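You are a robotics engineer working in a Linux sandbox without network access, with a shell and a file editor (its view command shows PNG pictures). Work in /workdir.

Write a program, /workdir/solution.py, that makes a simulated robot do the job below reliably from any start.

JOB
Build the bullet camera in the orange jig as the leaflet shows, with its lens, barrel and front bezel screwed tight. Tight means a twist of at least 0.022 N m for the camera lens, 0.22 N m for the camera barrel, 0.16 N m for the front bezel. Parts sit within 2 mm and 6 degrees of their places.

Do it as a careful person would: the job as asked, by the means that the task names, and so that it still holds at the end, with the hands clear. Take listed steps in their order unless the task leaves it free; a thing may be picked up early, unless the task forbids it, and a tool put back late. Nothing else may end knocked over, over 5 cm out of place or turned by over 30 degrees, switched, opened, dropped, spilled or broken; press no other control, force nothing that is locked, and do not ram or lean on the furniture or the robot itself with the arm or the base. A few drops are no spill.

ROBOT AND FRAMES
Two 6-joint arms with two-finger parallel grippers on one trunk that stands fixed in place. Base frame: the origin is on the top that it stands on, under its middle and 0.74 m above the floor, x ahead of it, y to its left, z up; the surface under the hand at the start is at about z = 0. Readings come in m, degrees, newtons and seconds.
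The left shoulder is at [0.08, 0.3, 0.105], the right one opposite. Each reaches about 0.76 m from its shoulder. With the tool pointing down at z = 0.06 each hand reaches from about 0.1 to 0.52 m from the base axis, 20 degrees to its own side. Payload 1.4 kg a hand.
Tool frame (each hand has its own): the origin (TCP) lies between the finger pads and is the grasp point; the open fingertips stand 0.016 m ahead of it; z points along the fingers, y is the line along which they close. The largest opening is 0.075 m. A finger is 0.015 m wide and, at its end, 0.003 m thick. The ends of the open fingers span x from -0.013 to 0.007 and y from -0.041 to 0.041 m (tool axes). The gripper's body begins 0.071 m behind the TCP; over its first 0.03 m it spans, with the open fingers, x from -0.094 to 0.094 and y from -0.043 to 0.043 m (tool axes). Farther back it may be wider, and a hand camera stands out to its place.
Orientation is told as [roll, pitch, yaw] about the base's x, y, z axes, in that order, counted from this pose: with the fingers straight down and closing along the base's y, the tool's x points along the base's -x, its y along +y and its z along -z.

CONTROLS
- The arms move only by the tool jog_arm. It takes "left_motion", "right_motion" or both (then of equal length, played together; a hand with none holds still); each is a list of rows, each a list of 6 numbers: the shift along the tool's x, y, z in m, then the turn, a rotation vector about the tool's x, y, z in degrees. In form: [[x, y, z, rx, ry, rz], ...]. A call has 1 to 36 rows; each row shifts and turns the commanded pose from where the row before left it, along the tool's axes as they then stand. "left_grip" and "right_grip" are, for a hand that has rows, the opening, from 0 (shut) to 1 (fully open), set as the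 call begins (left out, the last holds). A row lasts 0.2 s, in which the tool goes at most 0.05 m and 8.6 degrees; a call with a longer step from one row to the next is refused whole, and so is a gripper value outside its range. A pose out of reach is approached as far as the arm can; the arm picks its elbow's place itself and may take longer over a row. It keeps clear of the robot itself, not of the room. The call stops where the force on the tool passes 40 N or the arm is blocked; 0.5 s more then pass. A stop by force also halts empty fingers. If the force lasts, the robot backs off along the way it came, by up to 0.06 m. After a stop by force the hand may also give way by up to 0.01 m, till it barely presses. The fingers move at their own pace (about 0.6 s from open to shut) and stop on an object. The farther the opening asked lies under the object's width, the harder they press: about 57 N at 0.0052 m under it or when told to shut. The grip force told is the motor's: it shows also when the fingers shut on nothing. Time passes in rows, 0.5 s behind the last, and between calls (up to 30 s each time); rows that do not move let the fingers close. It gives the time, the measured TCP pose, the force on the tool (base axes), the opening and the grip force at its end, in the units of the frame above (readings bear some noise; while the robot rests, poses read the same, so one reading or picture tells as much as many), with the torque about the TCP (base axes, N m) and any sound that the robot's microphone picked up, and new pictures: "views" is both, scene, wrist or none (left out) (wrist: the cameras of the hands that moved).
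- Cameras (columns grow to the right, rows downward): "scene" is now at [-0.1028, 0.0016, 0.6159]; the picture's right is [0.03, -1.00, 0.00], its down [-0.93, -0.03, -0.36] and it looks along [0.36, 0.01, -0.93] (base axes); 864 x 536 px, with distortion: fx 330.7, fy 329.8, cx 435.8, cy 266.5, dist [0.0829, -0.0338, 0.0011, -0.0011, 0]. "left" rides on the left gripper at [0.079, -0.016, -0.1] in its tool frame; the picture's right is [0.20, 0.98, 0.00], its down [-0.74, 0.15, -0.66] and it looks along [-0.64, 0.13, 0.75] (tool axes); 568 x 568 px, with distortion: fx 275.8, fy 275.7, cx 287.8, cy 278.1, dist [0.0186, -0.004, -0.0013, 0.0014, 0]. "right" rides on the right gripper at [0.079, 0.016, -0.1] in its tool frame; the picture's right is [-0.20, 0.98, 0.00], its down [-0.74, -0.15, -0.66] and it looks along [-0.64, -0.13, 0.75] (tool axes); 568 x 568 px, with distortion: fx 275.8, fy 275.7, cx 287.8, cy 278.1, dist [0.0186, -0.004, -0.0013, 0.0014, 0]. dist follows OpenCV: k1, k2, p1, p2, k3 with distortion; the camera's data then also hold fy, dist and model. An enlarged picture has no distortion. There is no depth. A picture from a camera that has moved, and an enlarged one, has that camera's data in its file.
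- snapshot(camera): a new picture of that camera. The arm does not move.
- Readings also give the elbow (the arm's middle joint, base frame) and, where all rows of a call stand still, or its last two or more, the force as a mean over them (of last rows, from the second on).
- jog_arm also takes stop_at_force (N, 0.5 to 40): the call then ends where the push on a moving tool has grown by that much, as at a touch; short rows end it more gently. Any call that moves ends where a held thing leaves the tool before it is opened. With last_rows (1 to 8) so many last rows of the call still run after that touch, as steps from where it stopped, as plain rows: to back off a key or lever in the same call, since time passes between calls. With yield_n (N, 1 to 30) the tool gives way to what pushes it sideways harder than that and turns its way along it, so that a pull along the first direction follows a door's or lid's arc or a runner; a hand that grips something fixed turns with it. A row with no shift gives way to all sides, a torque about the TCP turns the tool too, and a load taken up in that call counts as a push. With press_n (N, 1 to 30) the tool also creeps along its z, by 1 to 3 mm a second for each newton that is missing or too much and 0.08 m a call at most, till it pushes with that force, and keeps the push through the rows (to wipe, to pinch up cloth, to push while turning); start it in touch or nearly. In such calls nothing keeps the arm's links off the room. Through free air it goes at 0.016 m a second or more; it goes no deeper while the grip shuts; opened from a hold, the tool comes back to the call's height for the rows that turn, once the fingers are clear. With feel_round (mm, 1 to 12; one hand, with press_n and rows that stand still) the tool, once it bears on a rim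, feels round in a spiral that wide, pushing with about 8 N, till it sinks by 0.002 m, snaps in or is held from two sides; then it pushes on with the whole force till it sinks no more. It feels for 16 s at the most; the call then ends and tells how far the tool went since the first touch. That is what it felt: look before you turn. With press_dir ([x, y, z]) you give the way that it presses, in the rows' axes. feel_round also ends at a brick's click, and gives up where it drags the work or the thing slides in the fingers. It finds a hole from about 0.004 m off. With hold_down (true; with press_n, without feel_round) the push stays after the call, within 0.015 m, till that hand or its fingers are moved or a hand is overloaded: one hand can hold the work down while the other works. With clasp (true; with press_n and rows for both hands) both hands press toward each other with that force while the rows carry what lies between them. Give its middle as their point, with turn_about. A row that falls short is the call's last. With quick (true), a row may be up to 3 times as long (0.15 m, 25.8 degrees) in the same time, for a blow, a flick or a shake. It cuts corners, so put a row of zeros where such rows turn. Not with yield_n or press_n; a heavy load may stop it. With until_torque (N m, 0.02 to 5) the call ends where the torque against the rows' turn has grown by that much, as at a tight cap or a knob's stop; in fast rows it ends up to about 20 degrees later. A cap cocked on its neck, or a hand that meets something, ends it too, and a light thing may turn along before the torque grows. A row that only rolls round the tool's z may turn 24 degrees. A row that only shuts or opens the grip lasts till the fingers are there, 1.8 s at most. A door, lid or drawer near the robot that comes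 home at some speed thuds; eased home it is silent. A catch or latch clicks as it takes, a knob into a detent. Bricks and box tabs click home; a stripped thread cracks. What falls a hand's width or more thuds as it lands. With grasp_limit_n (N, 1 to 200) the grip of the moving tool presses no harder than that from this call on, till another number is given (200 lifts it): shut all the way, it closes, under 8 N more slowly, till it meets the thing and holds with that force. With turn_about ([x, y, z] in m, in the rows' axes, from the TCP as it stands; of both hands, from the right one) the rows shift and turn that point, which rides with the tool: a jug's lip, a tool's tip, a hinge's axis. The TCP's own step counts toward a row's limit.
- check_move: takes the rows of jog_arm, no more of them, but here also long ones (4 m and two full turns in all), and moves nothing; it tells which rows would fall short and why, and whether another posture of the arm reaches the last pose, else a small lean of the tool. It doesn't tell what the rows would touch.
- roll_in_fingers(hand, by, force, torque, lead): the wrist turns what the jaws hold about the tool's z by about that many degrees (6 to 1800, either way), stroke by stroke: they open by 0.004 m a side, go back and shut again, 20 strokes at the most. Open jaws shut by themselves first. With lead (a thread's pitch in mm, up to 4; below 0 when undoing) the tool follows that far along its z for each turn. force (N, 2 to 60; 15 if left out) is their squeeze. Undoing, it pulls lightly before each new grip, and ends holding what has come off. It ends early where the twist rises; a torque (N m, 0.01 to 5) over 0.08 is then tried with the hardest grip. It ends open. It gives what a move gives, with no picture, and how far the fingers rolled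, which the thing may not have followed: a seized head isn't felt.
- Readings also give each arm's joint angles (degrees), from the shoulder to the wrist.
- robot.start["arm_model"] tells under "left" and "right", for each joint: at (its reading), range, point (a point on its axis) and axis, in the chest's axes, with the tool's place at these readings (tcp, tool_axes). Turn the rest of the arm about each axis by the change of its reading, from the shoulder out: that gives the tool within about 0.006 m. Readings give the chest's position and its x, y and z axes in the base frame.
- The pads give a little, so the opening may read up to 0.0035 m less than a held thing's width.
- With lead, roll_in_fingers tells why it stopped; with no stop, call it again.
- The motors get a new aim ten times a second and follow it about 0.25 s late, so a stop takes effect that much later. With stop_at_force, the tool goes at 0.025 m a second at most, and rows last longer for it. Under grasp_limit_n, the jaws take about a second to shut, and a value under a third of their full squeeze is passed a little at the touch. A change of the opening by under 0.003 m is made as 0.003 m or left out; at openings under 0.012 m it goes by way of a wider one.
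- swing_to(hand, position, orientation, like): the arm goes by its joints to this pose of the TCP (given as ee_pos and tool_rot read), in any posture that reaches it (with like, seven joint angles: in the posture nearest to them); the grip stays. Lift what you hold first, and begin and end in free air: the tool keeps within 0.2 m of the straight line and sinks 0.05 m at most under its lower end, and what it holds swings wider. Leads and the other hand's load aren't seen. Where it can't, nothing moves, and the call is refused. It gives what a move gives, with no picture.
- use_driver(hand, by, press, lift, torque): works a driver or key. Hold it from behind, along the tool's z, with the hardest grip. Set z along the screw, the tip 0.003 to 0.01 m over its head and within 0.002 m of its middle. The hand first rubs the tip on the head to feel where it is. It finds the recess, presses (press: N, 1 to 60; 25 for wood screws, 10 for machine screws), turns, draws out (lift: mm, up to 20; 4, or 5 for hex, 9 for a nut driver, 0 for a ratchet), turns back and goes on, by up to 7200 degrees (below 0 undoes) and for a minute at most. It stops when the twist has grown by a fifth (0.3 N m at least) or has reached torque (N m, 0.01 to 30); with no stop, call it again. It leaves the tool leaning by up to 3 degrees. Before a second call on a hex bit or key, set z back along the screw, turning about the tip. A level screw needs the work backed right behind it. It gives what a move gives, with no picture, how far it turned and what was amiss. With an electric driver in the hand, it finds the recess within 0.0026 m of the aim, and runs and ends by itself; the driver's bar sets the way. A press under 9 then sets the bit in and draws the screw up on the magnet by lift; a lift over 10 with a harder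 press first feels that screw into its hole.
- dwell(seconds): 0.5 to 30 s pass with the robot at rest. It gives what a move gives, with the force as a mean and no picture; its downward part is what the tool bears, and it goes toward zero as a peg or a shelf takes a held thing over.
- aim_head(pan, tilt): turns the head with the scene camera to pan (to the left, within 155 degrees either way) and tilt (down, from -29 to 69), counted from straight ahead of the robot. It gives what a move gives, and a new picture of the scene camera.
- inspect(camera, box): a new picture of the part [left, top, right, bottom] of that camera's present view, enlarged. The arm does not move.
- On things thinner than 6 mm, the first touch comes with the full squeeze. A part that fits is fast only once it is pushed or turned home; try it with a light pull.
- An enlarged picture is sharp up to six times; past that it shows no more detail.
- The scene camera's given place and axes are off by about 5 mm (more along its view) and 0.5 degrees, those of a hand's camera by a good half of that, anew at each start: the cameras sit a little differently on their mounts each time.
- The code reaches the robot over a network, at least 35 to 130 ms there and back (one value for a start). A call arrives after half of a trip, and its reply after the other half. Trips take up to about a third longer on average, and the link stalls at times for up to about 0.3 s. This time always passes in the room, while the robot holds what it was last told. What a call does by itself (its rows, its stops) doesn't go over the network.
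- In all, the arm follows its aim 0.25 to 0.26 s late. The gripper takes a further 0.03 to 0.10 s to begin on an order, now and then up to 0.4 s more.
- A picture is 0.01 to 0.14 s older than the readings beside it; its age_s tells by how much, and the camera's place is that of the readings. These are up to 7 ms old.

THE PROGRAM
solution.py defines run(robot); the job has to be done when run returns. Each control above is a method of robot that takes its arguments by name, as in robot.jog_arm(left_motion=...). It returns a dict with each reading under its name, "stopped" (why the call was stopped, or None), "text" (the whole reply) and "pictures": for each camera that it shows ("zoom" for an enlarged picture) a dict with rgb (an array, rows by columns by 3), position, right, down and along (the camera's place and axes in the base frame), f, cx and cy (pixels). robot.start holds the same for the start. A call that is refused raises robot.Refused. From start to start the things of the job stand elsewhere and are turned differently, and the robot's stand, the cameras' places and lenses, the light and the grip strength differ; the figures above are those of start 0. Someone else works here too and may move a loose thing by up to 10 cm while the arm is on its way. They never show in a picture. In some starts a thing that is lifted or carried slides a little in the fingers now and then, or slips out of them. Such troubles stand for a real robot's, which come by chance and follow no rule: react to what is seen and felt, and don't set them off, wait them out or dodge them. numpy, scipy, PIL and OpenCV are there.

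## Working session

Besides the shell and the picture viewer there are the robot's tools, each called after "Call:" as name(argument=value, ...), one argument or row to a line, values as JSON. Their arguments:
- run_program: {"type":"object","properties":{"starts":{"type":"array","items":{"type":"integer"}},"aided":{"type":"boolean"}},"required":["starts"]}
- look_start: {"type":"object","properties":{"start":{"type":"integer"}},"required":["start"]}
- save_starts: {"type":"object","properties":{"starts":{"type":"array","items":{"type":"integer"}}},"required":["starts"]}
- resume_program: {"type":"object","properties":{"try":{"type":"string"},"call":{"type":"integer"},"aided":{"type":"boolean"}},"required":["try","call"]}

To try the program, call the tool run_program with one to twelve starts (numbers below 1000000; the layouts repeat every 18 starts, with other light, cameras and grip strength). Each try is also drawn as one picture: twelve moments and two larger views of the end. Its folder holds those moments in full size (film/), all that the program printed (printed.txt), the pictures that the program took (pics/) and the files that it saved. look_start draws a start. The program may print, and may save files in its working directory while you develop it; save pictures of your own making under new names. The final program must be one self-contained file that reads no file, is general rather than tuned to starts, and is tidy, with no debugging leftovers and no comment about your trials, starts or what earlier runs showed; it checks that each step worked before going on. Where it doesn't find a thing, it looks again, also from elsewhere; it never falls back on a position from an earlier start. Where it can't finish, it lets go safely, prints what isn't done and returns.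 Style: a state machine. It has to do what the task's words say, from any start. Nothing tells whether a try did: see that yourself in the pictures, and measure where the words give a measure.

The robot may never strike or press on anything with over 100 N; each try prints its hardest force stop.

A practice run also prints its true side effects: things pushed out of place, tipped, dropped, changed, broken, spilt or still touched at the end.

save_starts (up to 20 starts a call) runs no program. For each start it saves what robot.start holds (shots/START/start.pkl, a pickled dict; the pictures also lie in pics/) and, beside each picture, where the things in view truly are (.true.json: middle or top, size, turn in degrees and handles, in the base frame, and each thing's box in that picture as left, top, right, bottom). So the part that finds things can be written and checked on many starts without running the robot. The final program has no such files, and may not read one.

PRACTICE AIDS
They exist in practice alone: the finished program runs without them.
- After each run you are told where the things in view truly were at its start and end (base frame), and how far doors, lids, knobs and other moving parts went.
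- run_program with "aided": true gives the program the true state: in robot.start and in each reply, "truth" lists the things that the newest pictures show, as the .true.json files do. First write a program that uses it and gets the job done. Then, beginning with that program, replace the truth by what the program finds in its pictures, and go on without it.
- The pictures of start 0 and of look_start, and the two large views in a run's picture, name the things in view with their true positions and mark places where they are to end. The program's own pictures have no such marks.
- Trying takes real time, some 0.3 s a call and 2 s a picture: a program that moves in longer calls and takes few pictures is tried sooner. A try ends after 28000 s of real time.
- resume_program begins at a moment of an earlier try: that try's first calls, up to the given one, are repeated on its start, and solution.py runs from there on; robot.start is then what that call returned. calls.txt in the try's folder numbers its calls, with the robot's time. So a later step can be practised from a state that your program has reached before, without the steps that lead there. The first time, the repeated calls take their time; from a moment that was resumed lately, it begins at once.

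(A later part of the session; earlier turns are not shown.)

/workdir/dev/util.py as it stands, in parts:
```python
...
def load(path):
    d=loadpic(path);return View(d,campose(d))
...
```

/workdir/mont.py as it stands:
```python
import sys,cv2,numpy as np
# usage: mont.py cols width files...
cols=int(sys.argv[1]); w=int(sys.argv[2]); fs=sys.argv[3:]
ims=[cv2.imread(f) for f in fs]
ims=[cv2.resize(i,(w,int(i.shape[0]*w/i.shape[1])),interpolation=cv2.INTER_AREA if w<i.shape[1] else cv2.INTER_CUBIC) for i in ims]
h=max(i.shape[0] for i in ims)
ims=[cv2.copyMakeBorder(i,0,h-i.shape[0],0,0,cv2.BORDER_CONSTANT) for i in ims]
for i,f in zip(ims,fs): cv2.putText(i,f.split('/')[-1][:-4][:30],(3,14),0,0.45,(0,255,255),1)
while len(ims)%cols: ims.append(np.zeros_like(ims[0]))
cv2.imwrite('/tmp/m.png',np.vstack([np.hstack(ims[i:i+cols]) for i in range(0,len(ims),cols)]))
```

Call:
run_program(
  starts=[100,101,102,103,104,105,106,107,108,109],
)

```text
start 100: the program ran to its end; ended at 1337 s after 797 calls; force stops 0; side effects: none; picture: runs/057_start100/film.png
truly, at the start (base frame, m): tail cap middle [0.389, -0.106, 0.039], turned -26.0 degrees; sealing ring middle [0.296, 0.307, 0.018], turned -96.0 degrees; power board middle [0.204, 0.228, 0.021], turned -96.0 degrees; sensor board middle [0.375, 0.039, 0.007], turned -68.0 degrees; diode ring middle [0.287, 0.219, 0.019], turned -96.0 degrees; lens hood middle [0.207, 0.08, 0.009], turned 81.0 degrees; brass spacer middle [0.111, -0.101, 0.006], turned 99.0 degrees; nylon spacer middle [0.214, 0.018, 0.007], turned -37.0 degrees; brass spacer middle [0.14, 0.084, 0.006], turned -100.0 degrees; nylon spacer middle [0.457, -0.108, 0.007], turned 22.0 degrees; camera lens middle [0.241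, -0.179, 0.024], turned 87.0 degrees; camera barrel middle [0.407, -0.207, 0.033], turned 78.0 degrees; front bezel middle [0.413, 0.163, 0.007], turned -17.0 degrees; ribbed parts board middle [0.25, 0.268, 0.008], turned -96.0 degrees; leaflet middle [0.581, 0.139, 0.133], turned -88.0 degrees; peg board middle [0.268, -0.13, 0.008], turned -93.0 degrees
truly, at the end (base frame, m): tail cap middle [0.278, 0.08, 0.049], turned 88.0 degrees; sealing ring middle [0.278, 0.079, 0.035], turned -39.0 degrees; camera barrel middle [0.278, 0.08, 0.069], turned 120.0 degrees; front bezel middle [0.278, 0.08, 0.102], turned -61.0 degrees; pink fuse middle [0.246, 0.618, 0.017], turned -90.0 degrees; red fuse middle [0.246, 0.576, 0.017], turned -90.0 degrees; purple fuse middle [0.246, 0.534, 0.017], turned -90.0 degrees; fuse stand middle [0.278, 0.555, 0.008], turned -90.0 degrees; output plug middle [0.31, 0.618, 0.019], turned -90.0 degrees; orange fuse middle [0.246, 0.492, 0.017], turned -90.0 degrees; output plug middle [0.31, 0.576, 0.019], turned -90.0 degrees; output plug middle [0.31, 0.534, 0.019], turned -90.0 degrees; output plug middle [0.31, 0.492, 0.019], turned -90.0 degrees; power unit chassis middle [0.313, 0.8, 0.011], turned -90.0 degrees; blue relay middle [0.398, 0.59, 0.018], turned -82.0 degrees; ribbed parts board middle [0.25, 0.268, 0.008], turned -96.0 degrees
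The tail cap is in place.
The sealing ring is in place.
The power board is in place.
The brass spacer is in place.
The brass spacer is in place.
The sensor board is in place.
The camera lens is tight.
The nylon spacer is in place.
The nylon spacer is in place.
The diode ring is in place.
The lens hood is in place.
The camera barrel is tight.
The front bezel is tight.
The camera is built.

start 101: the program ran to its end; ended at 1368 s after 812 calls; force stops 0; side effects: none; picture: runs/057_start101/film.png
truly, at the start (base frame, m): tail cap middle [0.469, -0.063, 0.039], turned 174.0 degrees; sealing ring middle [0.391, 0.357, 0.018], turned -100.0 degrees; power board middle [0.294, 0.285, 0.021], turned -100.0 degrees; sensor board middle [0.176, 0.066, 0.007], turned 101.0 degrees; diode ring middle [0.377, 0.271, 0.019], turned -100.0 degrees; lens hood middle [0.341, 0.034, 0.009], turned 17.0 degrees; brass spacer middle [0.418, -0.125, 0.006], turned 31.0 degrees; nylon spacer middle [0.111, -0.113, 0.007], turned -95.0 degrees; brass spacer middle [0.488, 0.097, 0.006], turned 136.0 degrees; nylon spacer middle [0.352, 0.171, 0.007], turned 96.0 degrees; camera lens middle [0.222, -0.131, 0.024], turned 87.0 degrees; camera barrel middle [0.386, -0.226, 0.033], turned 61.0 degrees; front bezel middle [0.354, -0.039, 0.007], turned 38.0 degrees; ribbed parts board middle [0.343, 0.321, 0.008], turned -100.0 degrees; peg board middle [0.248, -0.082, 0.008], turned -93.0 degrees; purple fuse middle [0.246, 0.534, 0.017], turned -90.0 degrees
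truly, at the end (base frame, m): tail cap middle [0.278, 0.08, 0.049], turned -92.0 degrees; sealing ring middle [0.278, 0.08, 0.035], turned 137.0 degrees; power board middle [0.278, 0.08, 0.054], turned -92.0 degrees; diode ring middle [0.278, 0.08, 0.081], turned 88.0 degrees; brass spacer middle [0.279, 0.097, 0.057], turned -25.0 degrees; nylon spacer middle [0.278, 0.097, 0.071], turned 164.0 degrees; camera barrel middle [0.278, 0.08, 0.069], turned 97.0 degrees; front bezel middle [0.278, 0.08, 0.102], turned -1.0 degrees; pink fuse middle [0.246, 0.618, 0.017], turned -90.0 degrees; red fuse middle [0.246, 0.576, 0.017], turned -90.0 degrees; purple fuse middle [0.246, 0.534, 0.017], turned -90.0 degrees; output plug middle [0.31, 0.618, 0.019], turned -90.0 degrees; fuse stand middle [0.278, 0.555, 0.008], turned -90.0 degrees; orange fuse middle [0.246, 0.492, 0.017], turned -90.0 degrees; output plug middle [0.31, 0.576, 0.019], turned -90.0 degrees; output plug middle [0.31, 0.534, 0.019], turned -90.0 degrees
The tail cap is in place.
The sealing ring is in place.
The power board is in place.
The brass spacer is in place.
The brass spacer is in place.
The sensor board is in place.
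The camera lens is tight.
The nylon spacer is in place.
The nylon spacer is in place.
The diode ring is in place.
The lens hood is in place.
The camera barrel is tight.
The front bezel is tight.
The camera is built.

start 102: the program ran to its end; ended at 1485 s after 1058 calls; force stops 0; side effects: none; picture: runs/057_start102/film.png
truly, at the start (base frame, m): tail cap middle [0.371, -0.224, 0.039], turned -65.0 degrees; sealing ring middle [0.398, 0.278, 0.018], turned -109.0 degrees; power board middle [0.29, 0.221, 0.021], turned -109.0 degrees; sensor board middle [0.427, 0.073, 0.021], turned 75.0 degrees; diode ring middle [0.369, 0.194, 0.019], turned -109.0 degrees; lens hood middle [0.402, -0.012, 0.009], turned -19.0 degrees; brass spacer middle [0.452, -0.202, 0.006], turned 0.0 degrees; nylon spacer middle [0.479, 0.087, 0.007], turned -33.0 degrees; brass spacer middle [0.105, 0.032, 0.006], turned 148.0 degrees; nylon spacer middle [0.37, -0.05, 0.007], turned 24.0 degrees; camera lens middle [0.243, -0.187, 0.024], turned 94.0 degrees; camera barrel middle [0.433, -0.109, 0.033], turned -156.0 degrees; front bezel middle [0.412, 0.09, 0.007], turned 108.0 degrees; ribbed parts board middle [0.344, 0.25, 0.008], turned -109.0 degrees; output plug middle [0.31, 0.442, 0.019], turned -90.0 degrees; peg board middle [0.263, -0.135, 0.008], turned -86.0 degrees
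truly, at the end (base frame, m): tail cap middle [0.278, 0.03, 0.049], turned -92.0 degrees; sealing ring middle [0.279, 0.03, 0.035], turned 131.0 degrees; power board middle [0.278, 0.03, 0.054], turned -92.0 degrees; sensor board middle [0.278, 0.03, 0.069], turned 88.0 degrees; diode ring middle [0.278, 0.03, 0.081], turned -92.0 degrees; nylon spacer middle [0.278, 0.013, 0.071], turned 7.0 degrees; camera barrel middle [0.278, 0.03, 0.069], turned -138.0 degrees; front bezel middle [0.278, 0.03, 0.102], turned 59.0 degrees; pink fuse middle [0.246, 0.568, 0.017], turned -90.0 degrees; red fuse middle [0.246, 0.526, 0.017], turned -90.0 degrees; purple fuse middle [0.246, 0.484, 0.017], turned -90.0 degrees; output plug middle [0.31, 0.568, 0.019], turned -90.0 degrees; fuse stand middle [0.278, 0.505, 0.008], turned -90.0 degrees; output plug middle [0.31, 0.526, 0.019], turned -90.0 degrees; power unit chassis middle [0.313, 0.75, 0.011], turned -90.0 degrees; orange fuse middle [0.246, 0.442, 0.017], turned -90.0 degrees
The tail cap is in place.
The sealing ring is in place.
The power board is in place.
The brass spacer is in place.
Setback: the brass spacer was not found.
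Setback: the brass spacer is not where it was.
The brass spacer is in place.
The sensor board is in place.
The camera lens is tight.
The nylon spacer is in place.
The nylon spacer is in place.
The diode ring is in place.
The lens hood is in place.
The camera barrel is tight.
The front bezel is tight.
The camera is built.

start 103: the program ran to its end; ended at 1922 s after 1236 calls; force stops 0; side effects: none; picture: runs/057_start103/film.png
truly, at the start (base frame, m): tail cap middle [0.172, 0.071, 0.039], turned 177.0 degrees; sealing ring middle [0.41, 0.233, 0.018], turned -91.0 degrees; power board middle [0.324, 0.147, 0.021], turned -91.0 degrees; sensor board middle [0.393, 0.059, 0.007], turned 98.0 degrees; diode ring middle [0.408, 0.145, 0.019], turned -91.0 degrees; lens hood middle [0.342, -0.01, 0.009], turned -118.0 degrees; brass spacer middle [0.55, -0.307, 0.006], turned -164.0 degrees; nylon spacer middle [0.4, -0.167, 0.007], turned 18.0 degrees; brass spacer middle [0.366, -0.142, 0.006], turned -79.0 degrees; nylon spacer middle [0.338, 0.065, 0.007], turned 17.0 degrees; camera lens middle [0.187, -0.189, 0.011], turned -170.0 degrees; camera barrel middle [0.415, -0.309, 0.033], turned 107.0 degrees; front bezel middle [0.318, -0.211, 0.007], turned -70.0 degrees; ribbed parts board middle [0.367, 0.19, 0.008], turned -91.0 degrees; output plug middle [0.31, 0.392, 0.019], turned -90.0 degrees; output plug middle [0.31, 0.434, 0.019], turned -90.0 degrees
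truly, at the end (base frame, m): tail cap middle [0.277, -0.02, 0.049], turned 90.0 degrees; sealing ring middle [0.277, -0.019, 0.035], turned -45.0 degrees; power board middle [0.277, -0.02, 0.054], turned -90.0 degrees; sensor board middle [0.277, -0.019, 0.069], turned 90.0 degrees; diode ring middle [0.277, -0.02, 0.081], turned -90.0 degrees; lens hood middle [0.342, -0.01, 0.009], turned -118.0 degrees; camera lens middle [0.277, -0.019, 0.085], turned -43.0 degrees; camera barrel middle [0.415, -0.309, 0.033], turned 107.0 degrees; front bezel middle [0.318, -0.211, 0.007], turned -70.0 degrees; pink fuse middle [0.246, 0.518, 0.017], turned -90.0 degrees; power unit chassis middle [0.313, 0.7, 0.011], turned -90.0 degrees; red fuse middle [0.246, 0.476, 0.017], turned -90.0 degrees; output plug middle [0.31, 0.518, 0.019], turned -90.0 degrees; purple fuse middle [0.246, 0.434, 0.017], turned -90.0 degrees; output plug middle [0.31, 0.476, 0.019], turned -90.0 degrees; fuse stand middle [0.278, 0.455, 0.008], turned -90.0 degrees
The tail cap is in place.
The sealing ring is in place.
The power board is in place.
The brass spacer is in place.
The brass spacer is in place.
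The sensor board is in place.
The camera lens was set aside.
The camera lens is tight.
Setback: the nylon spacer does not sit in its place.
Setback: the nylon spacer is not where it was.
Setback: the nylon spacer does not sit in its place.
Setback: the nylon spacer does not sit in its place.
Setback: the nylon spacer does not sit in its place.
Setback: the nylon spacer does not sit in its place.
Setback: the nylon spacer does not go on.
Setback: the nylon spacer does not go on.
Setback: the nylon spacer does not go on.
The nylon spacer was set aside.
The nylon spacer is in place.
The nylon spacer was set aside.
The nylon spacer is in place.
The diode ring is in place.
Setback: the lens hood lies otherwise than it seemed to.
Setback: the lens hood is not where it was.
Setback: the lens hood lies otherwise than it seemed to.
Setback: there is no way to take the lens hood.
Setback: the lens hood lies otherwise than it seemed to.
Setback: the lens hood is not where it was.
Setback: there is no way to take the lens hood.
Setback: there is no way to take the lens hood.
Setback: there is no way to take the lens hood.
Setback: there is no way to take the lens hood.
Setback: there is no way to take the lens hood.
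Setback: there is no way to take the lens hood.
Setback: there is no way to take the lens hood.
Not done: lens hood, camera barrel, front bezel.

start 104: the program ran to its end; ended at 1299 s after 785 calls; force stops 0; side effects: none; picture: runs/057_start104/film.png
truly, at the start (base frame, m): tail cap middle [0.444, 0.141, 0.039], turned -126.0 degrees; sealing ring middle [0.278, 0.172, 0.018], turned -78.0 degrees; power board middle [0.214, 0.068, 0.021], turned -78.0 degrees; sensor board middle [0.308, 0.228, 0.013], turned -162.0 degrees; diode ring middle [0.297, 0.086, 0.019], turned -78.0 degrees; lens hood middle [0.194, -0.083, 0.009], turned -85.0 degrees; brass spacer middle [0.51, -0.244, 0.006], turned 45.0 degrees; nylon spacer middle [0.317, -0.101, 0.013], turned 118.0 degrees; brass spacer middle [0.131, -0.116, 0.006], turned -45.0 degrees; nylon spacer middle [0.252, -0.027, 0.013], turned 137.0 degrees; camera lens middle [0.378, -0.342, 0.015], turned -13.0 degrees; camera barrel middle [0.469, -0.317, 0.033], turned 114.0 degrees; front bezel middle [0.403, -0.202, 0.007], turned -132.0 degrees; output plug middle [0.31, 0.342, 0.019], turned -90.0 degrees; output plug middle [0.31, 0.384, 0.019], turned -90.0 degrees; peg board middle [0.278, -0.26, 0.008], turned -90.0 degrees
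truly, at the end (base frame, m): tail cap middle [0.278, -0.07, 0.049], turned -92.0 degrees; sealing ring middle [0.278, -0.07, 0.035], turned -46.0 degrees; sensor board middle [0.278, -0.07, 0.069], turned 87.0 degrees; camera barrel middle [0.278, -0.07, 0.069], turned 151.0 degrees; front bezel middle [0.278, -0.07, 0.102], turned -60.0 degrees; power unit chassis middle [0.313, 0.65, 0.011], turned -90.0 degrees; pink fuse middle [0.246, 0.468, 0.017], turned -90.0 degrees; red fuse middle [0.246, 0.426, 0.017], turned -90.0 degrees; output plug middle [0.31, 0.468, 0.019], turned -90.0 degrees; output plug middle [0.31, 0.426, 0.019], turned -90.0 degrees; purple fuse middle [0.246, 0.384, 0.017], turned -90.0 degrees; fuse stand middle [0.278, 0.405, 0.008], turned -90.0 degrees; output plug middle [0.31, 0.384, 0.019], turned -90.0 degrees; orange fuse middle [0.246, 0.342, 0.017], turned -90.0 degrees; blue relay middle [0.398, 0.44, 0.018], turned -82.0 degrees; output plug middle [0.31, 0.342, 0.019], turned -90.0 degrees
The tail cap is in place.
The sealing ring is in place.
The power board is in place.
The brass spacer is in place.
The brass spacer is in place.
The sensor board is in place.
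The camera lens is tight.
The nylon spacer is in place.
The nylon spacer is in place.
The diode ring is in place.
The lens hood is in place.
The camera barrel is tight.
The front bezel is tight.
The camera is built.

start 105: the program ran to its end; ended at 1354 s after 837 calls; force stops 0; side effects: none; picture: runs/057_start105/film.png
truly, at the start (base frame, m): tail cap middle [0.462, -0.149, 0.039], turned 127.0 degrees; sealing ring middle [0.356, 0.188, 0.018], turned -104.0 degrees; power board middle [0.253, 0.124, 0.021], turned -104.0 degrees; sensor board middle [0.299, 0.012, 0.007], turned 10.0 degrees; diode ring middle [0.335, 0.103, 0.019], turned -104.0 degrees; lens hood middle [0.323, -0.114, 0.013], turned 77.0 degrees; brass spacer middle [0.292, -0.358, 0.006], turned -112.0 degrees; nylon spacer middle [0.359, -0.279, 0.007], turned -50.0 degrees; brass spacer middle [0.181, -0.238, 0.014], turned 143.0 degrees; nylon spacer middle [0.191, -0.132, 0.007], turned -69.0 degrees; camera lens middle [0.373, -0.223, 0.015], turned 17.0 degrees; camera barrel middle [0.458, -0.318, 0.033], turned 87.0 degrees; front bezel middle [0.431, -0.027, 0.007], turned -117.0 degrees; output plug middle [0.31, 0.342, 0.019], turned -90.0 degrees; output plug middle [0.31, 0.384, 0.019], turned -90.0 degrees; blue relay middle [0.398, 0.44, 0.018], turned -82.0 degrees
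truly, at the end (base frame, m): tail cap middle [0.278, -0.07, 0.049], turned -92.0 degrees; sealing ring middle [0.278, -0.071, 0.035], turned -66.0 degrees; camera barrel middle [0.278, -0.07, 0.069], turned 130.0 degrees; front bezel middle [0.278, -0.07, 0.102], turned -72.0 degrees; power unit chassis middle [0.313, 0.65, 0.011], turned -90.0 degrees; pink fuse middle [0.246, 0.468, 0.017], turned -90.0 degrees; red fuse middle [0.246, 0.426, 0.017], turned -90.0 degrees; output plug middle [0.31, 0.468, 0.019], turned -90.0 degrees; output plug middle [0.31, 0.426, 0.019], turned -90.0 degrees; purple fuse middle [0.246, 0.384, 0.017], turned -90.0 degrees; fuse stand middle [0.278, 0.405, 0.008], turned -90.0 degrees; output plug middle [0.31, 0.384, 0.019], turned -90.0 degrees; orange fuse middle [0.246, 0.342, 0.017], turned -90.0 degrees; blue relay middle [0.398, 0.44, 0.018], turned -82.0 degrees; output plug middle [0.31, 0.342, 0.019], turned -90.0 degrees; peg board middle [0.217, -0.248, 0.008], turned -62.0 degrees
The tail cap is in place.
The sealing ring is in place.
The power board is in place.
The brass spacer is in place.
Setback: the brass spacer lies otherwise than it seemed to.
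The brass spacer is in place.
The sensor board is in place.
The camera lens is tight.
The nylon spacer is in place.
The nylon spacer is in place.
The diode ring is in place.
The lens hood is in place.
The camera barrel is tight.
The front bezel is tight.
The camera is built.

start 106: the program ran to its end; ended at 1354 s after 831 calls; force stops 0; side effects: none; picture: runs/057_start106/film.png
truly, at the start (base frame, m): tail cap middle [0.161, 0.076, 0.039], turned 9.0 degrees; sealing ring middle [0.445, 0.334, 0.018], turned -87.0 degrees; power board middle [0.366, 0.241, 0.021], turned -87.0 degrees; sensor board middle [0.323, 0.153, 0.01], turned 79.0 degrees; diode ring middle [0.45, 0.246, 0.019], turned -87.0 degrees; lens hood middle [0.19, -0.162, 0.009], turned 8.0 degrees; brass spacer middle [0.194, 0.018, 0.006], turned -179.0 degrees; nylon spacer middle [0.325, -0.252, 0.007], turned 104.0 degrees; brass spacer middle [0.076, 0.08, 0.006], turned -24.0 degrees; nylon spacer middle [0.356, -0.24, 0.007], turned 135.0 degrees; camera lens middle [0.329, -0.126, 0.023], turned -113.0 degrees; camera barrel middle [0.422, -0.22, 0.033], turned -129.0 degrees; front bezel middle [0.421, 0.131, 0.007], turned -154.0 degrees; ribbed parts board middle [0.406, 0.287, 0.008], turned -87.0 degrees; peg board middle [0.36, -0.064, 0.008], turned -105.0 degrees; purple fuse middle [0.246, 0.534, 0.017], turned -90.0 degrees
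truly, at the end (base frame, m): tail cap middle [0.278, 0.08, 0.049], turned 88.0 degrees; sealing ring middle [0.278, 0.08, 0.035], turned 130.0 degrees; power board middle [0.278, 0.08, 0.054], turned -93.0 degrees; sensor board middle [0.278, 0.079, 0.069], turned -93.0 degrees; diode ring middle [0.278, 0.079, 0.081], turned -92.0 degrees; camera barrel middle [0.278, 0.08, 0.069], turned -90.0 degrees; front bezel middle [0.278, 0.08, 0.102], turned 140.0 degrees; pink fuse middle [0.246, 0.618, 0.017], turned -90.0 degrees; red fuse middle [0.246, 0.576, 0.017], turned -90.0 degrees; purple fuse middle [0.246, 0.534, 0.017], turned -90.0 degrees; fuse stand middle [0.278, 0.555, 0.008], turned -90.0 degrees; output plug middle [0.31, 0.618, 0.019], turned -90.0 degrees; orange fuse middle [0.246, 0.492, 0.017], turned -90.0 degrees; output plug middle [0.31, 0.576, 0.019], turned -90.0 degrees; output plug middle [0.31, 0.534, 0.019], turned -90.0 degrees; output plug middle [0.31, 0.492, 0.019], turned -90.0 degrees
The tail cap is in place.
The sealing ring is in place.
The power board is in place.
The brass spacer is in place.
The brass spacer is in place.
The sensor board is in place.
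The camera lens is tight.
The nylon spacer is in place.
The nylon spacer is in place.
The diode ring is in place.
Setback: the left arm was stopped: out of reach.
The lens hood was set aside.
The lens hood is in place.
The camera barrel is tight.
The front bezel is tight.
The camera is built.

start 107: the program ran to its end; ended at 1359 s after 798 calls; force stops 0; side effects: none; picture: runs/057_start107/film.png
truly, at the start (base frame, m): tail cap middle [0.313, -0.38, 0.039], turned 88.0 degrees; sealing ring middle [0.374, 0.245, 0.018], turned -101.0 degrees; power board middle [0.275, 0.174, 0.021], turned -101.0 degrees; sensor board middle [0.22, -0.039, 0.01], turned -25.0 degrees; diode ring middle [0.358, 0.158, 0.019], turned -101.0 degrees; lens hood middle [0.151, -0.043, 0.009], turned -99.0 degrees; brass spacer middle [0.449, -0.227, 0.006], turned -1.0 degrees; nylon spacer middle [0.285, -0.185, 0.015], turned -34.0 degrees; brass spacer middle [0.309, -0.062, 0.012], turned -18.0 degrees; nylon spacer middle [0.044, -0.146, 0.007], turned -174.0 degrees; camera lens middle [0.294, -0.227, 0.024], turned 91.0 degrees; camera barrel middle [0.419, -0.29, 0.033], turned 66.0 degrees; front bezel middle [0.411, -0.022, 0.007], turned 137.0 degrees; output plug middle [0.31, 0.392, 0.019], turned -90.0 degrees; ribbed parts board middle [0.324, 0.21, 0.008], turned -101.0 degrees; peg board middle [0.316, -0.177, 0.008], turned -89.0 degrees
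truly, at the end (base frame, m): tail cap middle [0.278, -0.02, 0.049], turned 88.0 degrees; sealing ring middle [0.278, -0.019, 0.035], turned -45.0 degrees; diode ring middle [0.278, -0.02, 0.081], turned -92.0 degrees; camera barrel middle [0.278, -0.02, 0.069], turned 105.0 degrees; front bezel middle [0.278, -0.02, 0.102], turned -108.0 degrees; pink fuse middle [0.246, 0.518, 0.017], turned -90.0 degrees; power unit chassis middle [0.313, 0.7, 0.011], turned -90.0 degrees; red fuse middle [0.246, 0.476, 0.017], turned -90.0 degrees; output plug middle [0.31, 0.518, 0.019], turned -90.0 degrees; purple fuse middle [0.246, 0.434, 0.017], turned -90.0 degrees; fuse stand middle [0.278, 0.455, 0.008], turned -90.0 degrees; output plug middle [0.31, 0.476, 0.019], turned -90.0 degrees; orange fuse middle [0.246, 0.392, 0.017], turned -90.0 degrees; output plug middle [0.31, 0.434, 0.019], turned -90.0 degrees; output plug middle [0.31, 0.392, 0.019], turned -90.0 degrees; blue relay middle [0.398, 0.49, 0.018], turned -82.0 degrees
The tail cap is in place.
The sealing ring is in place.
The power board is in place.
The brass spacer is in place.
The brass spacer is in place.
The sensor board is in place.
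The camera lens is tight.
The nylon spacer is in place.
Setback: the nylon spacer lies otherwise than it seemed to.
Setback: no free way was found for the left hand.
The nylon spacer is in place.
The diode ring is in place.
The lens hood is in place.
The camera barrel is tight.
The front bezel is tight.
The camera is built.

start 108: the program ran to its end; ended at 1453 s after 859 calls; force stops 0; side effects: none; picture: runs/057_start108/film.png
truly, at the start (base frame, m): tail cap middle [0.056, -0.112, 0.039], turned -115.0 degrees; sealing ring middle [0.245, 0.192, 0.018], turned -73.0 degrees; power board middle [0.19, 0.084, 0.021], turned -73.0 degrees; sensor board middle [0.108, 0.179, 0.012], turned -83.0 degrees; diode ring middle [0.27, 0.108, 0.019], turned -73.0 degrees; lens hood middle [0.152, -0.049, 0.009], turned 90.0 degrees; brass spacer middle [0.139, -0.129, 0.006], turned 50.0 degrees; nylon spacer middle [0.434, -0.064, 0.007], turned 65.0 degrees; brass spacer middle [0.164, -0.238, 0.006], turned 5.0 degrees; nylon spacer middle [0.302, -0.019, 0.007], turned 174.0 degrees; camera lens middle [0.299, -0.363, 0.008], turned -97.0 degrees; camera barrel middle [0.378, -0.411, 0.033], turned 67.0 degrees; front bezel middle [0.376, -0.181, 0.007], turned 25.0 degrees; blue relay middle [0.348, 0.39, 0.018], turned -82.0 degrees; output plug middle [0.26, 0.292, 0.019], turned -90.0 degrees; output plug middle [0.26, 0.334, 0.019], turned -90.0 degrees
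truly, at the end (base frame, m): tail cap middle [0.228, -0.12, 0.049], turned -92.0 degrees; sealing ring middle [0.228, -0.12, 0.035], turned -63.0 degrees; camera barrel middle [0.228, -0.12, 0.069], turned 109.0 degrees; front bezel middle [0.228, -0.12, 0.102], turned 95.0 degrees; power unit chassis middle [0.263, 0.6, 0.011], turned -90.0 degrees; pink fuse middle [0.196, 0.418, 0.017], turned -90.0 degrees; output plug middle [0.26, 0.418, 0.019], turned -90.0 degrees; red fuse middle [0.196, 0.376, 0.017], turned -90.0 degrees; output plug middle [0.26, 0.376, 0.019], turned -90.0 degrees; fuse stand middle [0.228, 0.355, 0.008], turned -90.0 degrees; purple fuse middle [0.196, 0.334, 0.017], turned -90.0 degrees; output plug middle [0.26, 0.334, 0.019], turned -90.0 degrees; blue relay middle [0.348, 0.39, 0.018], turned -82.0 degrees; orange fuse middle [0.196, 0.292, 0.017], turned -90.0 degrees; peg board middle [0.24, -0.295, 0.008], turned -97.0 degrees; output plug middle [0.26, 0.292, 0.019], turned -90.0 degrees
The tail cap is in place.
The sealing ring is in place.
The power board is in place.
The brass spacer is in place.
Setback: the brass spacer has moved.
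The brass spacer is in place.
The sensor board was set aside.
The sensor board is in place.
The camera lens was set aside.
The camera lens is tight.
The nylon spacer is in place.
The nylon spacer is in place.
The diode ring is in place.
The lens hood is in place.
The camera barrel is tight.
The front bezel is tight.
The camera is built.

start 109: the program ran to its end; ended at 1337 s after 794 calls; force stops 0; side effects: none; picture: runs/057_start109/film.png
truly, at the start (base frame, m): tail cap middle [0.453, -0.01, 0.039], turned -51.0 degrees; sealing ring middle [0.263, 0.358, 0.018], turned -74.0 degrees; power board middle [0.207, 0.25, 0.021], turned -74.0 degrees; sensor board middle [0.455, 0.346, 0.007], turned 98.0 degrees; diode ring middle [0.287, 0.273, 0.019], turned -74.0 degrees; lens hood middle [0.118, -0.094, 0.009], turned 39.0 degrees; brass spacer middle [0.271, -0.008, 0.006], turned 113.0 degrees; nylon spacer middle [0.339, 0.17, 0.007], turned -83.0 degrees; brass spacer middle [0.357, -0.141, 0.006], turned -117.0 degrees; nylon spacer middle [0.486, -0.11, 0.007], turned -41.0 degrees; camera lens middle [0.254, -0.16, 0.024], turned 90.0 degrees; camera barrel middle [0.386, -0.23, 0.033], turned 65.0 degrees; front bezel middle [0.401, 0.147, 0.007], turned -94.0 degrees; ribbed parts board middle [0.235, 0.304, 0.008], turned -74.0 degrees; peg board middle [0.278, -0.11, 0.008], turned -90.0 degrees; purple fuse middle [0.246, 0.534, 0.017], turned -90.0 degrees
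truly, at the end (base frame, m): tail cap middle [0.278, 0.08, 0.049], turned -92.0 degrees; sealing ring middle [0.278, 0.08, 0.035], turned -44.0 degrees; sensor board middle [0.278, 0.08, 0.069], turned 87.0 degrees; diode ring middle [0.278, 0.08, 0.081], turned -92.0 degrees; nylon spacer middle [0.279, 0.096, 0.071], turned 3.0 degrees; camera barrel middle [0.278, 0.08, 0.069], turned 101.0 degrees; front bezel middle [0.278, 0.08, 0.102], turned -140.0 degrees; pink fuse middle [0.246, 0.618, 0.017], turned -90.0 degrees; red fuse middle [0.246, 0.576, 0.017], turned -90.0 degrees; purple fuse middle [0.246, 0.534, 0.017], turned -90.0 degrees; output plug middle [0.31, 0.618, 0.019], turned -90.0 degrees; fuse stand middle [0.278, 0.555, 0.008], turned -90.0 degrees; orange fuse middle [0.246, 0.492, 0.017], turned -90.0 degrees; output plug middle [0.31, 0.576, 0.019], turned -90.0 degrees; output plug middle [0.31, 0.534, 0.019], turned -90.0 degrees; power unit chassis middle [0.313, 0.8, 0.011], turned -90.0 degrees
The tail cap is in place.
The sealing ring is in place.
The power board is in place.
The brass spacer is in place.
The brass spacer is in place.
The sensor board is in place.
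The camera lens is tight.
The nylon spacer is in place.
Setback: the nylon spacer lies otherwise than it seemed to.
The nylon spacer is in place.
The diode ring is in place.
The lens hood is in place.
The camera barrel is tight.
The front bezel is tight.
The camera is built.
```

```bash
cd /workdir; cat pic.py; ls runs/057_start103; ls runs/057_start103/pics | wc -l; grep -n "" runs/057_start103/calls.txt | sed -n '1,5p' | cut -c1-250; grep -n "grip" runs/057_start103/calls.txt | cut -c1-60 | head -5; cat runs/057_start103/printed.txt | head -50
```

```text
import sys,glob,subprocess,shutil,os
# pic.py RUN cols width call...
run=sys.argv[1]
calls=[int(l.split()[0]) for l in open(f'runs/{run}/calls.txt') if 'inspect' in l]
pics=sorted(glob.glob(f'runs/{run}/pics/*_zoom.png'),key=lambda p:int(os.path.basename(p).split('_')[0]))
print(len(calls),len(pics))
m=dict(zip(calls[-len(pics):],pics))
os.makedirs('/tmp/pp',exist_ok=True)
fs=[]
for c in sys.argv[4:]:
    shutil.copy(m[int(c)],f'/tmp/pp/{c}.png'); fs.append(f'/tmp/pp/{c}.png'); print(c,m[int(c)].split('/')[-1],end='; ')
subprocess.run(['python3','mont.py',sys.argv[2],sys.argv[3]]+fs)
calls.txt
film
film.png
pics
printed.txt
solution.py
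700
1:1 3.5 s jog_arm
2:2 7.0 s jog_arm
3:3 8.2 s aim_head
4:4 8.4 s inspect
5:5 8.5 s inspect
The tail cap is in place.
The sealing ring is in place.
The power board is in place.
The brass spacer is in place.
The brass spacer is in place.
The sensor board is in place.
The camera lens was set aside.
The camera lens is tight.
Setback: the nylon spacer does not sit in its place.
Setback: the nylon spacer is not where it was.
Setback: the nylon spacer does not sit in its place.
Setback: the nylon spacer does not sit in its place.
Setback: the nylon spacer does not sit in its place.
Setback: the nylon spacer does not sit in its place.
Setback: the nylon spacer does not go on.
Setback: the nylon spacer does not go on.
Setback: the nylon spacer does not go on.
The nylon spacer was set aside.
The nylon spacer is in place.
The nylon spacer was set aside.
The nylon spacer is in place.
The diode ring is in place.
Setback: the lens hood lies otherwise than it seemed to.
Setback: the lens hood is not where it was.
Setback: the lens hood lies otherwise than it seemed to.
Setback: there is no way to take the lens hood.
Setback: the lens hood lies otherwise than it seemed to.
Setback: the lens hood is not where it was.
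Setback: there is no way to take the lens hood.
Setback: there is no way to take the lens hood.
Setback: there is no way to take the lens hood.
Setback: there is no way to take the lens hood.
Setback: there is no way to take the lens hood.
Setback: there is no way to take the lens hood.
Setback: there is no way to take the lens hood.
Not done: lens hood, camera barrel, front bezel.
```

View /workdir/runs/057_start103/film.png

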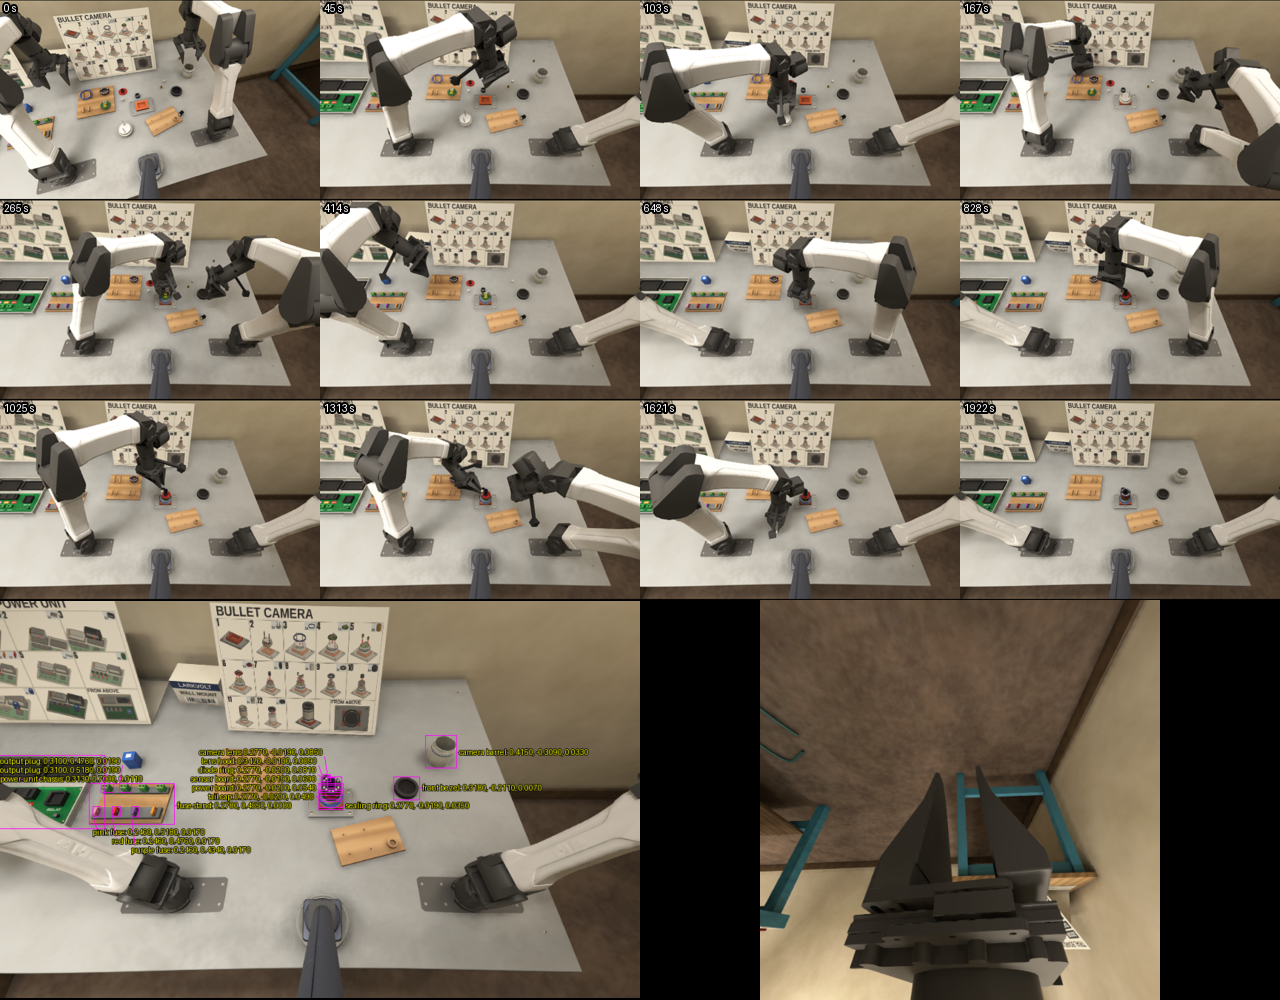

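```bash
cd /workdir; python3 - <<'E'
L=[l.split() for l in open('runs/057_start103/calls.txt')]
import json,glob,os
pics=sorted(glob.glob('runs/057_start103/pics/*_zoom.json'),key=lambda p:int(os.path.basename(p).split('_')[0]))
ins=[l for l in L if 'inspect' in l[3]]
print(len(ins),len(pics))
print(json.load(open(pics[-1])).keys())
for l,p in zip(ins[-len(pics):],pics):
    if float(l[1])>840:
        j=json.load(open(p)); print(l[0],l[1],[round(1000*v) for v in j['position']],round(j['f']),end=' | ')
E
```

```text
346 346
dict_keys(['position', 'right', 'down', 'along', 'f', 'cx', 'cy', 'age_s'])
486 848.2 [330, -187, 150] 1649 | 491 852.0 [324, -184, 134] 1649 | 502 864.5 [326, -183, 140] 1652 | 505 869.2 [298, -83, 231] 924 | 509 877.3 [301, -81, 209] 1006 | 510 877.7 [158, 324, 216] 1656 | 515 882.2 [298, -80, 206] 1032 | 523 891.7 [299, -80, 208] 1025 | 524 892.1 [158, 324, 216] 1658 | 525 892.5 [299, -80, 208] 1019 | 533 902.1 [299, -82, 208] 1012 | 534 902.5 [158, 324, 216] 1658 | 536 904.0 [298, -83, 207] 1032 | 548 919.0 [299, -82, 233] 1390 | 549 919.3 [158, 324, 216] 1675 | 559 960.0 [276, -72, 228] 1654 | 564 963.5 [275, -70, 220] 1652 | 575 976.2 [276, -71, 237] 1666 | 578 978.0 [263, -68, 242] 1089 | 582 986.2 [262, -68, 217] 1120 | 583 986.6 [46, -178, 149] 1656 | 585 988.0 [262, -68, 216] 1128 | 593 998.3 [260, -68, 241] 1568 | 594 998.6 [46, -178, 149] 1656 | 602 1031.2 [234, 118, 161] 1651 | 605 1032.8 [232, 116, 154] 1655 | 614 1043.9 [231, 116, 164] 1651 | 617 1046.0 [264, 124, 170] 1112 | 621 1053.8 [264, 125, 144] 1522 | 622 1054.2 [291, -200, 354] 1656 | 625 1056.7 [265, 126, 141] 1521 | 633 1067.4 [263, 125, 173] 1586 | 634 1067.8 [291, -200, 354] 1656 | 642 1105.1 [199, 104, 145] 1658 | 645 1106.7 [198, 104, 137] 1655 | 654 1117.8 [200, 102, 148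] 1651 | 657 1119.4 [197, 99, 153] 1046 | 661 1127.6 [198, 100, 129] 1511 | 662 1127.9 [247, -162, 298] 1361 | 664 1129.3 [198, 101, 126] 1521 | 672 1138.9 [197, 101, 126] 1507 | 673 1139.3 [247, -162, 298] 1373 | 674 1139.7 [197, 101, 126] 1521 | 682 1150.4 [198, 100, 156] 1539 | 683 1150.8 [247, -162, 298] 1563 | 691 1191.1 [305, 12, 266] 1649 | 694 1193.1 [292, 7, 252] 1649 | 705 1207.8 [296, 6, 261] 1649 | 708 1209.7 [307, 5, 272] 1649 | 712 1220.9 [308, 4, 223] 1567 | 713 1221.3 [74, -111, 160] 1649 | 715 1222.7 [307, 1, 218] 1536 | 726 1235.3 [308, 1, 219] 1536 | 727 1235.8 [74, -111, 160] 1649 | 730 1238.2 [308, -2, 218] 1521 | 737 1246.8 [310, -2, 218] 1536 | 738 1247.2 [74, -111, 159] 1666 | 739 1247.6 [310, -2, 218] 1525 | 748 1258.1 [308, -1, 219] 1536 | 749 1258.4 [74, -111, 159] 1648 | 752 1260.7 [308, -1, 219] 1520 | 761 1271.2 [308, -2, 218] 1520 | 762 1271.6 [74, -111, 159] 1649 | 764 1273.0 [306, -2, 217] 1506 | 779 1297.4 [309, -2, 262] 1649 | 782 1299.1 [308, 0, 266] 1615 | 786 1308.1 [307, 1, 220] 1521 | 787 1308.5 [114, -177, 152] 1668 | 789 1310.0 [307, 1, 217] 1511 | 796 1318.6 [308, 2, 219] 1536 | 797 1319.0 [114, -177, 152] 1655 | 799 1320.4 [306, 1, 219] 1539 | 808 1330.9 [306, 0, 219] 1536 | 809 1331.3 [114, -177, 152] 1673 | 811 1332.8 [305, -1, 218] 1521 | 819 1342.3 [306, 0, 219] 1536 | 820 1342.8 [114, -177, 152] 1656 | 822 1344.2 [307, 1, 218] 1536 | 831 1354.8 [307, 0, 218] 1525 | 832 1355.2 [114, -177, 152] 1673 | 837 1359.7 [305, -1, 217] 1506 | 850 1378.6 [307, -2, 266] 1649 | 853 1380.2 [307, 0, 268] 1649 | 857 1390.0 [306, 2, 222] 1550 | 858 1390.2 [64, -86, 152] 1649 | 862 1393.6 [306, 1, 218] 1536 | 869 1402.0 [304, 1, 218] 1506 | 870 1402.2 [65, -86, 152] 1649 | 871 1402.5 [304, 1, 218] 1521 | 878 1411.0 [304, 1, 218] 1521 | 879 1411.3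 [65, -86, 152] 1649 | 881 1412.6 [303, 0, 218] 1536 | 892 1425.1 [304, 1, 219] 1536 | 893 1425.3 [65, -86, 152] 1652 | 896 1427.7 [304, 2, 219] 1536 | 904 1437.1 [304, 0, 218] 1536 | 905 1437.3 [65, -86, 152] 1649 | 907 1438.6 [302, -1, 218] 1492 | 920 1458.5 [302, -3, 265] 1649 | 929 1472.1 [-4, 111, 60] 1652 | 933 1479.9 [-5, 115, 88] 1669 | 936 1481.6 [-4, 115, 79] 1651 | 944 1490.7 [-3, 115, 92] 1651 | 947 1496.9 [311, 43, 289] 1649 | 951 1506.3 [311, 44, 220] 1649 | 952 1506.5 [155, -165, 198] 1658 | 954 1507.8 [312, 45, 217] 1633 | 966 1523.0 [311, 46, 292] 1665 | 967 1523.2 [155, -165, 198] 1675 | 972 1534.9 [-89, 0, 628] 1094 | 973 1535.0 [-89, 0, 628] 1129 | 974 1535.1 [-89, 0, 628] 1098 | 975 1535.3 [-89, 0, 628] 1328 | 976 1535.4 [-89, 0, 628] 1370 | 977 1535.5 [-89, 0, 628] 1328 | 978 1535.6 [-89, 0, 628] 2368 | 979 1535.9 [-89, 0, 628] 2375 | 980 1536.1 [-89, 0, 628] 2406 | 981 1536.3 [-89, 0, 628] 2398 | 982 1536.6 [-89, 0, 628] 2366 | 983 1538.1 [-89, 0, 628] 2393 | 984 1538.6 [-89, 0, 628] 2389 | 985 1539.1 [-89, 0, 628] 2430 | 986 1548.9 [-89, 0, 628] 2423 | 987 1549.3 [-89, 0, 628] 2398 | 988 1549.7 [-89, 0, 628] 2426 | 989 1550.7 [-89, 0, 628] 2368 | 990 1551.2 [-89, 0, 628] 2368 | 991 1551.7 [-89, 0, 628] 2405 | 995 1588.6 [46, 108, 137] 1649 | 998 1590.3 [73, 97, 140] 1649 | 1008 1601.8 [76, 97, 156] 1649 | 1017 1611.7 [61, 90, 152] 1652 | 1023 1635.7 [2, 147, 102] 1651 | 1026 1637.5 [-2, 149, 91] 1649 | 1036 1648.9 [-1, 150, 102] 1649 | 1039 1654.2 [324, -87, 293] 1651 | 1043 1664.1 [326, -88, 225] 1600 | 1044 1664.4 [134, 93, 214] 1652 | 1047 1667.0 [324, -86, 223] 1585 | 1056 1679.1 [324, -85, 300] 1666 | 1057 1679.3 [134, 93, 214] 1654 | 1063 1691.7 [369, 226, 146] 1286 | 1067 1696.4 [368, 226, 137] 1388 | 1076 1706.9 [368, 226, 143] 1265 | 1079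 1712.1 [235, 61, 221] 1018 | 1083 1721.6 [235, 63, 207] 1120 | 1084 1722.0 [207, -328, 150] 1654 | 1089 1726.6 [236, 62, 205] 1104 | 1103 1743.2 [235, 63, 228] 1516 | 1104 1744.1 [207, -328, 150] 1651 | 1109 1759.6 [6, -370, 183] 1518 | 1110 1759.9 [6, -370, 183] 441 | 1111 1760.2 [6, -370, 183] 1663 | 1116 1768.4 [-29, -412, 148] 1476 | 1117 1768.6 [-29, -412, 148] 445 | 1118 1768.9 [-29, -412, 148] 1572 | 1119 1769.3 [-29, -412, 148] 1437 | 1120 1769.8 [-29, -412, 148] 1515 | 1125 1777.4 [-89, 0, 628] 1094 | 1126 1777.5 [-89, 0, 628] 1129 | 1127 1777.7 [-89, 0, 628] 1098 | 1128 1777.8 [-89, 0, 628] 1328 | 1129 1778.0 [-89, 0, 628] 1370 | 1130 1778.1 [-89, 0, 628] 1328 | 1131 1778.2 [-89, 0, 628] 2368 | 1132 1778.5 [-89, 0, 628] 2375 | 1133 1778.7 [-89, 0, 628] 2406 | 1134 1778.9 [-89, 0, 628] 2366 | 1135 1780.4 [-89, 0, 628] 2421 | 1136 1780.9 [-89, 0, 628] 2430 | 1137 1781.3 [-89, 0, 628] 2415 | 1138 1790.2 [-89, 0, 628] 2423 | 1139 1790.6 [-89, 0, 628] 2426 | 1142 1796.4 [-18, -411, 165] 1266 | 1147 1804.5 [-1, -412, 144] 1267 | 1152 1812.4 [-18, -425, 127] 1398 | 1153 1812.5 [-18, -425, 127] 421 | 1154 1812.8 [-18, -425, 127] 1665 | 1159 1827.0 [499, -223, 110] 1658 | 1160 1827.2 [499, -223, 110] 413 | 1161 1827.4 [499, -223, 110] 1654 | 1162 1827.7 [499, -223, 110] 1655 | 1163 1828.0 [499, -223, 110] 1655 | 1168 1838.0 [-89, 0, 628] 1098 | 1169 1838.2 [-89, 0, 628] 1129 | 1170 1838.3 [-89, 0, 628] 1093 | 1171 1838.4 [-89, 0, 628] 1328 | 1172 1838.5 [-89, 0, 628] 1370 | 1173 1838.7 [-89, 0, 628] 1328 | 1174 1838.8 [-89, 0, 628] 2396 | 1175 1839.0 [-89, 0, 628] 2375 | 1176 1839.2 [-89, 0, 628] 2406 | 1177 1839.3 [-89, 0, 628] 2366 | 1178 1840.3 [-89, 0, 628] 2421 | 1179 1840.7 [-89, 0, 628] 2417 | 1180 1841.0 [-89, 0, 628] 2441 | 1181 1847.1 [-89, 0, 628] 2423 | 1182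 1847.5 [-89, 0, 628] 2434 | 1183 1847.8 [-89, 0, 628] 2441 | 1184 1848.1 [-89, 0, 628] 2417 | 1185 1848.4 [-89, 0, 628] 2393 | 1186 1848.7 [-89, 0, 628] 2443 | 1187 1849.1 [-89, 0, 628] 2434 | 1188 1849.5 [-89, 0, 628] 2393 | 1191 1855.2 [318, -191, 164] 504 | 1192 1856.0 [318, -191, 164] 1649 | 1193 1856.2 [318, -191, 164] 1654 | 1194 1856.5 [318, -191, 164] 1649 | 1195 1856.8 [318, -191, 164] 1649 | 1196 1857.1 [318, -191, 164] 1651 | 1197 1857.5 [318, -191, 164] 1649 | 1198 1857.8 [318, -191, 164] 1668 | 1199 1858.1 [318, -191, 164] 1673 | 1202 1863.2 [391, -152, 113] 1656 | 1207 1872.4 [373, -111, 136] 1665 | 1212 1880.4 [401, -4, 123] 1675 | 1217 1887.5 [407, 11, 124] 1642 | 1222 1896.6 [388, -118, 144] 1651 | 1227 1905.9 [401, 13, 133] 1656 | 1232 1913.3 [392, -20, 149] 1646 | 
```

```bash
cd /workdir; python3 pic.py 057_start103 6 1800 491 502 509 510 515 523 524 533 534 536 548 549 559 564 575 582 585 593 594 602 621 622 633 634
```

```text
346 346
491 542_zoom.png; 502 553_zoom.png; 509 561_zoom.png; 510 562_zoom.png; 515 567_zoom.png; 523 575_zoom.png; 524 576_zoom.png; 533 585_zoom.png; 534 586_zoom.png; 536 588_zoom.png; 548 601_zoom.png; 549 602_zoom.png; 559 612_zoom.png; 564 617_zoom.png; 575 629_zoom.png; 582 636_zoom.png; 585 639_zoom.png; 593 647_zoom.png; 594 648_zoom.png; 602 657_zoom.png; 621 676_zoom.png; 622 677_zoom.png; 633 688_zoom.png; 634 689_zoom.png; 
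```

View /tmp/m.png

```text
read_image /tmp/m.png failed: ret.returncode=1, ret.stderr=b'convert: the picture is 10800x7200 pixels; each side may be at most 4096\n'
```

```bash
cd /workdir; python3 pic.py 057_start103 6 300 491 502 509 510 515 523 524 533 534 536 548 549 559 564 575 582 585 593 594 602 621 622 633 634 >/dev/null
```

```text
(no output)
```

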